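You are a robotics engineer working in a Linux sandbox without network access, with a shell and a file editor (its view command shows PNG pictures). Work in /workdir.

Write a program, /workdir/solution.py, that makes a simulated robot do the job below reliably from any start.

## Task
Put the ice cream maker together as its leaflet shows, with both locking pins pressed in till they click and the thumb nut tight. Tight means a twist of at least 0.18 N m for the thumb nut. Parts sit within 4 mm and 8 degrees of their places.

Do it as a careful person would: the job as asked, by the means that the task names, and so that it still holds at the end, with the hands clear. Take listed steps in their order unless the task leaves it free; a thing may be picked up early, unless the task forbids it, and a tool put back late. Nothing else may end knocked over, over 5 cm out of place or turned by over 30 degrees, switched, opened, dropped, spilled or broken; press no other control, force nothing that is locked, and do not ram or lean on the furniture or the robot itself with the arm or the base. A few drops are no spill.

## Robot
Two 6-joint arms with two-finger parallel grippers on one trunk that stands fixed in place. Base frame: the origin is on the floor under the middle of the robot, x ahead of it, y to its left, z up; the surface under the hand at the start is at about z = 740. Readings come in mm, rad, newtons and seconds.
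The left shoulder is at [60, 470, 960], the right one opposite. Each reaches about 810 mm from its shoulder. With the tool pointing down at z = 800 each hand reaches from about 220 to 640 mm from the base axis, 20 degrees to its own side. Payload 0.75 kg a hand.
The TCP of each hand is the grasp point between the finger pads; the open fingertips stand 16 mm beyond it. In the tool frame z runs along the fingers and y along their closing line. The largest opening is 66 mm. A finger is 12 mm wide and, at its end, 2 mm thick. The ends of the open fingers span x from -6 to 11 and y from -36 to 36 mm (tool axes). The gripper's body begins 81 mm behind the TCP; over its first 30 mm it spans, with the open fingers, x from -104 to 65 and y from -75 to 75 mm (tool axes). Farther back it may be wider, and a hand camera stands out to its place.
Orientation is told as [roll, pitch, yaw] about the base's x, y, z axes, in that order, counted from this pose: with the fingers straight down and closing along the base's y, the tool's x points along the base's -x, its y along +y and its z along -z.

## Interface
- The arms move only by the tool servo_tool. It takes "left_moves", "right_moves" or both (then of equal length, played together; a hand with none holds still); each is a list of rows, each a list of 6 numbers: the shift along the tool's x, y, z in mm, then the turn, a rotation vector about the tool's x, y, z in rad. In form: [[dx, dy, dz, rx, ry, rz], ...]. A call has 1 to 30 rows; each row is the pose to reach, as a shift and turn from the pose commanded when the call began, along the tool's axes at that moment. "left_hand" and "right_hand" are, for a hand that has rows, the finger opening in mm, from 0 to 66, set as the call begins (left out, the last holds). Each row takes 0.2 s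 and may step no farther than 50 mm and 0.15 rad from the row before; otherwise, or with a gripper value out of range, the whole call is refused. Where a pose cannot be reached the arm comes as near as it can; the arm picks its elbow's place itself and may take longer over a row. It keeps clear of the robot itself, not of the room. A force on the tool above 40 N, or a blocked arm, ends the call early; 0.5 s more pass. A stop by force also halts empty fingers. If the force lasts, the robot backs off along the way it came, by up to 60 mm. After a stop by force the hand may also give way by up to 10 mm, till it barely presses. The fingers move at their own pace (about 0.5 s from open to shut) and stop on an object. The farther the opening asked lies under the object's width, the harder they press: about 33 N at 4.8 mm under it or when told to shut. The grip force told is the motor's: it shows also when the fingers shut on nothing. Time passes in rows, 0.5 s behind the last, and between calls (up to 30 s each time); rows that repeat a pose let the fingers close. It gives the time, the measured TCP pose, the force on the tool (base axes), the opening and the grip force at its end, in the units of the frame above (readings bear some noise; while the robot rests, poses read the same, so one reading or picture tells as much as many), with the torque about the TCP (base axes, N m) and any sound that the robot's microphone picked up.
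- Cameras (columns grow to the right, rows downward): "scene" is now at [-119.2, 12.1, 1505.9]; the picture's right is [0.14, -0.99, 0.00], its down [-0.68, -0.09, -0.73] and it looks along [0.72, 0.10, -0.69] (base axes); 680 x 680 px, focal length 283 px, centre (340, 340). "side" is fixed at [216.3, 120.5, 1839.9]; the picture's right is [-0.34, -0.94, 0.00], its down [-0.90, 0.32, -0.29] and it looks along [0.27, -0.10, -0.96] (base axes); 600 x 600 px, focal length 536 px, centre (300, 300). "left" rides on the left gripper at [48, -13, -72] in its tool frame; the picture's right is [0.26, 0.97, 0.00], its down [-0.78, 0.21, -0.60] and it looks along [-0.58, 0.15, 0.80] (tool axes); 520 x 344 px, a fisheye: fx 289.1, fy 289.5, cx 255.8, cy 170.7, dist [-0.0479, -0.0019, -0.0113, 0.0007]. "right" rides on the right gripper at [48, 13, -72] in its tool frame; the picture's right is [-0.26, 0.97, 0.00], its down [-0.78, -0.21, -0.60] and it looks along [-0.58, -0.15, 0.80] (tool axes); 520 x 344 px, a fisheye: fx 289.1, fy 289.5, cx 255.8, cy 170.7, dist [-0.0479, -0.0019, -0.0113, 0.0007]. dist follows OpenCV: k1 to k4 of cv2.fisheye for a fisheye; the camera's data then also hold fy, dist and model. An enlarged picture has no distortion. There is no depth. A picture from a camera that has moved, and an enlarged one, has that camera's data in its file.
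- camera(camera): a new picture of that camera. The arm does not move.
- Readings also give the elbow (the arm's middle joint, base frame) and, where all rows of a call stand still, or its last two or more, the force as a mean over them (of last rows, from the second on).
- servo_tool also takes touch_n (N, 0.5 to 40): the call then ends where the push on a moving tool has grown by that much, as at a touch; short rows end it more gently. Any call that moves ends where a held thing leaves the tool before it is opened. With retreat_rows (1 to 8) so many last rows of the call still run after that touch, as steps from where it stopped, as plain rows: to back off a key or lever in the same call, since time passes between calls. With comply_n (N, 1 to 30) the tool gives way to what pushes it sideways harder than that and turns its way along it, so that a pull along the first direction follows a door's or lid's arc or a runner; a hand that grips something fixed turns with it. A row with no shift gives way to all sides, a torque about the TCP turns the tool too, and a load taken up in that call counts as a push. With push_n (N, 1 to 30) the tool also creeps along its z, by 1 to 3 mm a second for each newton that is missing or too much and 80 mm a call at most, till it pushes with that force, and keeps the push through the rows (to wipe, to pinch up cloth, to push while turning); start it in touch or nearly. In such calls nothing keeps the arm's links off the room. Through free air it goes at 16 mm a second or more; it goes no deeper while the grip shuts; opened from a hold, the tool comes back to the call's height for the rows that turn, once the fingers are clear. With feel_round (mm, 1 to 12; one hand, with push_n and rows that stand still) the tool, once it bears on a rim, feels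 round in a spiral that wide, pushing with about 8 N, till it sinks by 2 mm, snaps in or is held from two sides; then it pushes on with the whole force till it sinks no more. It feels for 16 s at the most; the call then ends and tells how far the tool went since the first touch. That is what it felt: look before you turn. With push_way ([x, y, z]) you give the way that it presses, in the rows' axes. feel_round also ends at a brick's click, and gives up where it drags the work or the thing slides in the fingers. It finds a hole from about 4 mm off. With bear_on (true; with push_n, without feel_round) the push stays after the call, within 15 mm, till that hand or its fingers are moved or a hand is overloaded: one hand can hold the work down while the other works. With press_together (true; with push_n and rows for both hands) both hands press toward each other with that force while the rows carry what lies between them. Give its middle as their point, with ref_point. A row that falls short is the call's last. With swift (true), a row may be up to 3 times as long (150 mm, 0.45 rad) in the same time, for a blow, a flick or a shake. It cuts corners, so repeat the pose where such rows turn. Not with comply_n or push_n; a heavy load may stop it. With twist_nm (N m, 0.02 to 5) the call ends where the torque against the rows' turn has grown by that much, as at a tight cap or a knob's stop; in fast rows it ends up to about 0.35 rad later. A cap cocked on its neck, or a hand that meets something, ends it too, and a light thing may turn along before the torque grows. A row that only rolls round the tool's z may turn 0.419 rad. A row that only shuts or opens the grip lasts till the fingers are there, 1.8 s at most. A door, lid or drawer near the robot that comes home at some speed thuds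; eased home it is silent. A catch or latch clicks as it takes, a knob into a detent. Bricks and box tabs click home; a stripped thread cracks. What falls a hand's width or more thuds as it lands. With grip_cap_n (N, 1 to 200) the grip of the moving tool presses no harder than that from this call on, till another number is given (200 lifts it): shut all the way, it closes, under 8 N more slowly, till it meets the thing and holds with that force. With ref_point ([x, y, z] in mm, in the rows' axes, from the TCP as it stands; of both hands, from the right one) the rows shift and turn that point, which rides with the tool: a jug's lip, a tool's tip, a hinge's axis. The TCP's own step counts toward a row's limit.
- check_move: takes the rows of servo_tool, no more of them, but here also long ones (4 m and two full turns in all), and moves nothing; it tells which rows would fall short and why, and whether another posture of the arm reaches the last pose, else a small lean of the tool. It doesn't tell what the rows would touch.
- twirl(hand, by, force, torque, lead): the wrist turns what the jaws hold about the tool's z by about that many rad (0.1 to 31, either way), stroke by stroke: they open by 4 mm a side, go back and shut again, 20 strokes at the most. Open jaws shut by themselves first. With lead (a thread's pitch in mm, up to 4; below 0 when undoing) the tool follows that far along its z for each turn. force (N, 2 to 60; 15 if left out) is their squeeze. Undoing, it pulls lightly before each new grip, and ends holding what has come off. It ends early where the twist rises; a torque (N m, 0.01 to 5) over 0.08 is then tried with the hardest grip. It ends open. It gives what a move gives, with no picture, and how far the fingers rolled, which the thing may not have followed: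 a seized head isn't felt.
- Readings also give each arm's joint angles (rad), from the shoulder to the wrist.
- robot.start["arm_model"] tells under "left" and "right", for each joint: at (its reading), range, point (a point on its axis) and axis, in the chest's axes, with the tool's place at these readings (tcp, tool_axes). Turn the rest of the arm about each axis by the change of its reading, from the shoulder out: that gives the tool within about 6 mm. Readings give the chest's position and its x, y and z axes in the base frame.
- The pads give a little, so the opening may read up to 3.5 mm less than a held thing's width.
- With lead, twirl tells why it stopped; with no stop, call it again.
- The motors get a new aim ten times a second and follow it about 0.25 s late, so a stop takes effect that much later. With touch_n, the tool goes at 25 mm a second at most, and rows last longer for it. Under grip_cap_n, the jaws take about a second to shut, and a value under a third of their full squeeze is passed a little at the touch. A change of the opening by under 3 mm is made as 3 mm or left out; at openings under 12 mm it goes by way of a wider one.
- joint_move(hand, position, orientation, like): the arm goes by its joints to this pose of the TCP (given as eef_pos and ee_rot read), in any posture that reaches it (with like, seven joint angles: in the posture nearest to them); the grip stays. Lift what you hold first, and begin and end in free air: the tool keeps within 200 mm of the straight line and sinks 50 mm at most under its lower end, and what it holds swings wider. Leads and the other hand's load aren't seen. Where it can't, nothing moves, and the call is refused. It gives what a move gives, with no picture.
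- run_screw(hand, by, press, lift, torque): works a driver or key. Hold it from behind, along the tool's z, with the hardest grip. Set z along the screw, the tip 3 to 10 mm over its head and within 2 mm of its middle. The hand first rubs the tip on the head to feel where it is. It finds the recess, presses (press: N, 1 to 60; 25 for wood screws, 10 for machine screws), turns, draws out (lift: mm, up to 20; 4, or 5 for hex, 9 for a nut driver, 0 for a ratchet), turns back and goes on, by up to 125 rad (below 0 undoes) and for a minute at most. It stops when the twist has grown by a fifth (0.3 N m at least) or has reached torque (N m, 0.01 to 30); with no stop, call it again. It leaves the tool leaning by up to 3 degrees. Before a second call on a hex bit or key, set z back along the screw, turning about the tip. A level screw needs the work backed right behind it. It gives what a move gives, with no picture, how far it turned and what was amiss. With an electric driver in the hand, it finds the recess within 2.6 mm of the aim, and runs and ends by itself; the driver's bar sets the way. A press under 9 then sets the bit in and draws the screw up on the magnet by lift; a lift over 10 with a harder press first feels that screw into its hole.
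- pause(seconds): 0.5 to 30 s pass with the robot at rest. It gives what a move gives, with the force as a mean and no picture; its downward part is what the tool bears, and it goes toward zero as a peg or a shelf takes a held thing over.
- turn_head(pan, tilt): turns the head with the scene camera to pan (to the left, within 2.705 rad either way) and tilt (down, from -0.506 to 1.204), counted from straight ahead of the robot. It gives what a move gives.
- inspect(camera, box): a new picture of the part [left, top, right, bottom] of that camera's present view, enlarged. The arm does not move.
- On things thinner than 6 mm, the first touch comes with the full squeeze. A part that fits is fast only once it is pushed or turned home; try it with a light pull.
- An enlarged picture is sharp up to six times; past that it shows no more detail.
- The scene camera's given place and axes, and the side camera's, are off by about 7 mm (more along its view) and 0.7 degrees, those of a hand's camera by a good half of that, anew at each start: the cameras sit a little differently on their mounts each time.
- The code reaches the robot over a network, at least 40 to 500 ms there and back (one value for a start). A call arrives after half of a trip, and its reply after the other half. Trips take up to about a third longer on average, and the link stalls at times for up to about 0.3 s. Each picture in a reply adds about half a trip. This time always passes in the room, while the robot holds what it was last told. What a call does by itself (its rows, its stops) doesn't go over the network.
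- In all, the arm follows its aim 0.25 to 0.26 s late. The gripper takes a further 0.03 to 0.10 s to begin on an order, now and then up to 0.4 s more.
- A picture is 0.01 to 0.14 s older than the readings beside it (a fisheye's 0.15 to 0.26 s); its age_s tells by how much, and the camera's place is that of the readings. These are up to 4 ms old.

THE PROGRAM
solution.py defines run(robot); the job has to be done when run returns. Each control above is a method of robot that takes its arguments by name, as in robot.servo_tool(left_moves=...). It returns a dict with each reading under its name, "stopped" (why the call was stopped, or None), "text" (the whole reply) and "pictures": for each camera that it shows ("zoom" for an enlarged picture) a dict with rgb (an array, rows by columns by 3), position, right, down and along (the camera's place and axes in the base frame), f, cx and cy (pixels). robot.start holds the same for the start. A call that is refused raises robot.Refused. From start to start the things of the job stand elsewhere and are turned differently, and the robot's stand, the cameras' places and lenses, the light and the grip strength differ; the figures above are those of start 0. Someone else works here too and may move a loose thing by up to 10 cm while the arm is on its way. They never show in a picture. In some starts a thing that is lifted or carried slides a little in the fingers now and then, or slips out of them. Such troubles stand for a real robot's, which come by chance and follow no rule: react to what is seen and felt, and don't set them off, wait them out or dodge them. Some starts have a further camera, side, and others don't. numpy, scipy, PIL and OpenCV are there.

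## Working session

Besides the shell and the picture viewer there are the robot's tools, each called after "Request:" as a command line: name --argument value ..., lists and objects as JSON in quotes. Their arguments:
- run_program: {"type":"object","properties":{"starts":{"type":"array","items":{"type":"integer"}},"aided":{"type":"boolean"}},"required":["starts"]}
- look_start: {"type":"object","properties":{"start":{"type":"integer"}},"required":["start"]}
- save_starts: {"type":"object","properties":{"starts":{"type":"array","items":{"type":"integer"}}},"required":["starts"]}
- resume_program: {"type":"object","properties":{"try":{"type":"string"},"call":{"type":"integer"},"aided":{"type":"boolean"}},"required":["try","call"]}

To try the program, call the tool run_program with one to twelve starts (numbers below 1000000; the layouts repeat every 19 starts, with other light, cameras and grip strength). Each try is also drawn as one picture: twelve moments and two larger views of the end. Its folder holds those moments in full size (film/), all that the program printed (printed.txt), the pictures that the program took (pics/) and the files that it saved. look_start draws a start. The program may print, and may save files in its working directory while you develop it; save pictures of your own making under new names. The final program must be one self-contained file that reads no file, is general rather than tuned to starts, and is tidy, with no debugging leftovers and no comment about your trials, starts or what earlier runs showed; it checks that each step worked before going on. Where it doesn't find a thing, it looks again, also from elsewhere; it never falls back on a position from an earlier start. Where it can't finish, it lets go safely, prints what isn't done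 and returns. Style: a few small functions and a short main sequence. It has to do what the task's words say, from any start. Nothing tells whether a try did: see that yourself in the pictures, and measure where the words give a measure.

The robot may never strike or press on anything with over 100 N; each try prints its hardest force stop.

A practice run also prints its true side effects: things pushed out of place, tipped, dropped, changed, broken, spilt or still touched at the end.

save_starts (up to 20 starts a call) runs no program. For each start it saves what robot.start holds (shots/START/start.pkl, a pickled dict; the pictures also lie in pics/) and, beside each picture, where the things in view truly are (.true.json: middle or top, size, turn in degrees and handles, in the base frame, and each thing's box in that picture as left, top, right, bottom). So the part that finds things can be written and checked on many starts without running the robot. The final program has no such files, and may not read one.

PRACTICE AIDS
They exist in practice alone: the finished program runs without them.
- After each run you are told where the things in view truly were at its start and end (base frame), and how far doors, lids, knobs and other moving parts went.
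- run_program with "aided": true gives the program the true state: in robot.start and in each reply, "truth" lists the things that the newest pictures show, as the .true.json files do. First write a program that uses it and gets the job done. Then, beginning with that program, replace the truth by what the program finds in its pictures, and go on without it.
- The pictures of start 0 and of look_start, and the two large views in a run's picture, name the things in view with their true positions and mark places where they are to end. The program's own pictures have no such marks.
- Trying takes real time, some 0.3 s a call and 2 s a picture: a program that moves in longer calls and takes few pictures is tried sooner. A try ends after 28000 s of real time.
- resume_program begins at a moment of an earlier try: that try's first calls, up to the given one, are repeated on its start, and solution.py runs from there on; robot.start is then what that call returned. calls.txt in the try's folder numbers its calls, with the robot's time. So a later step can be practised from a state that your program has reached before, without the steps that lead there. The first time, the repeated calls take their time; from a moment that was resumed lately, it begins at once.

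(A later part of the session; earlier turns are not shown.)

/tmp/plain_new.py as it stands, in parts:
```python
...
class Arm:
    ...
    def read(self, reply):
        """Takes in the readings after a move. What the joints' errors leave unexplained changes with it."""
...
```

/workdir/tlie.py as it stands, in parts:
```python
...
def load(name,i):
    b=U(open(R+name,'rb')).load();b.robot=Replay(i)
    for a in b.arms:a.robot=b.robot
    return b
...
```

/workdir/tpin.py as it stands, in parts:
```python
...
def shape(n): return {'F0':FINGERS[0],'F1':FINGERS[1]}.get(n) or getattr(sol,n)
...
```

```bash
cd /workdir; cat > /tmp/same.py <<'E'
import sys,os,pickle,cv2,numpy as np
run,path,out=sys.argv[1:4]
st,rec=pickle.load(open(run+'/rec.pkl','rb'));calls=[]
class R:
    start=st;i=0
    class Refused(Exception):pass
    def __getattr__(s,k):
        def f(**kw):
            calls.append((k,kw))
            while s.i<len(rec) and rec[s.i][0]!=k and rec[s.i][0]=='inspect': s.i+=1
            if s.i>=len(rec) or rec[s.i][0]!=k: raise SystemExit
            r=dict(rec[s.i][2]);s.i+=1
            r['pictures']={n:{**p,'rgb':cv2.imdecode(p['rgb'],1)} for n,p in r['pictures'].items()};return r
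        return f
G={'__name__':'solution'};exec(compile(open(path).read(),path,'exec'),G)
try: G['run'](R())
finally: pickle.dump(calls,open(out,'wb'))
E
for s in 218 224; do for v in old/solution_040.py solution.py; do timeout 500 python3 /tmp/same.py runs/038_start$s $v /tmp/calls_${s}_$(basename $v).pkl & done; done; wait
python3 - <<'E'
import pickle,numpy as np
for s in (218,224):
    a,b=[pickle.load(open(f'/tmp/calls_{s}_{v}.pkl','rb')) for v in ('solution_040.py','solution.py')]
    def eq(x,y): return x[0]==y[0] and x[1].keys()==y[1].keys() and all(x[1][k]==y[1][k] if isinstance(x[1][k],str) else np.shape(x[1][k])==np.shape(y[1][k]) and np.allclose(x[1][k],y[1][k],atol=1e-6) for k in x[1])
    d=[i for i,(x,y) in enumerate(zip(a,b)) if not eq(x,y)]
    print(s,len(a),len(b),'differing calls',d[:5])
E
cmp solution.py /tmp/plain_new.py && echo plain
```

```text
Trying again: the left arm is held back
Trying again: the left arm is held back
Trying again: the right arm is held back
Trying again: the right arm is held back
218 251 251 differing calls []
224 136 136 differing calls []
plain
```

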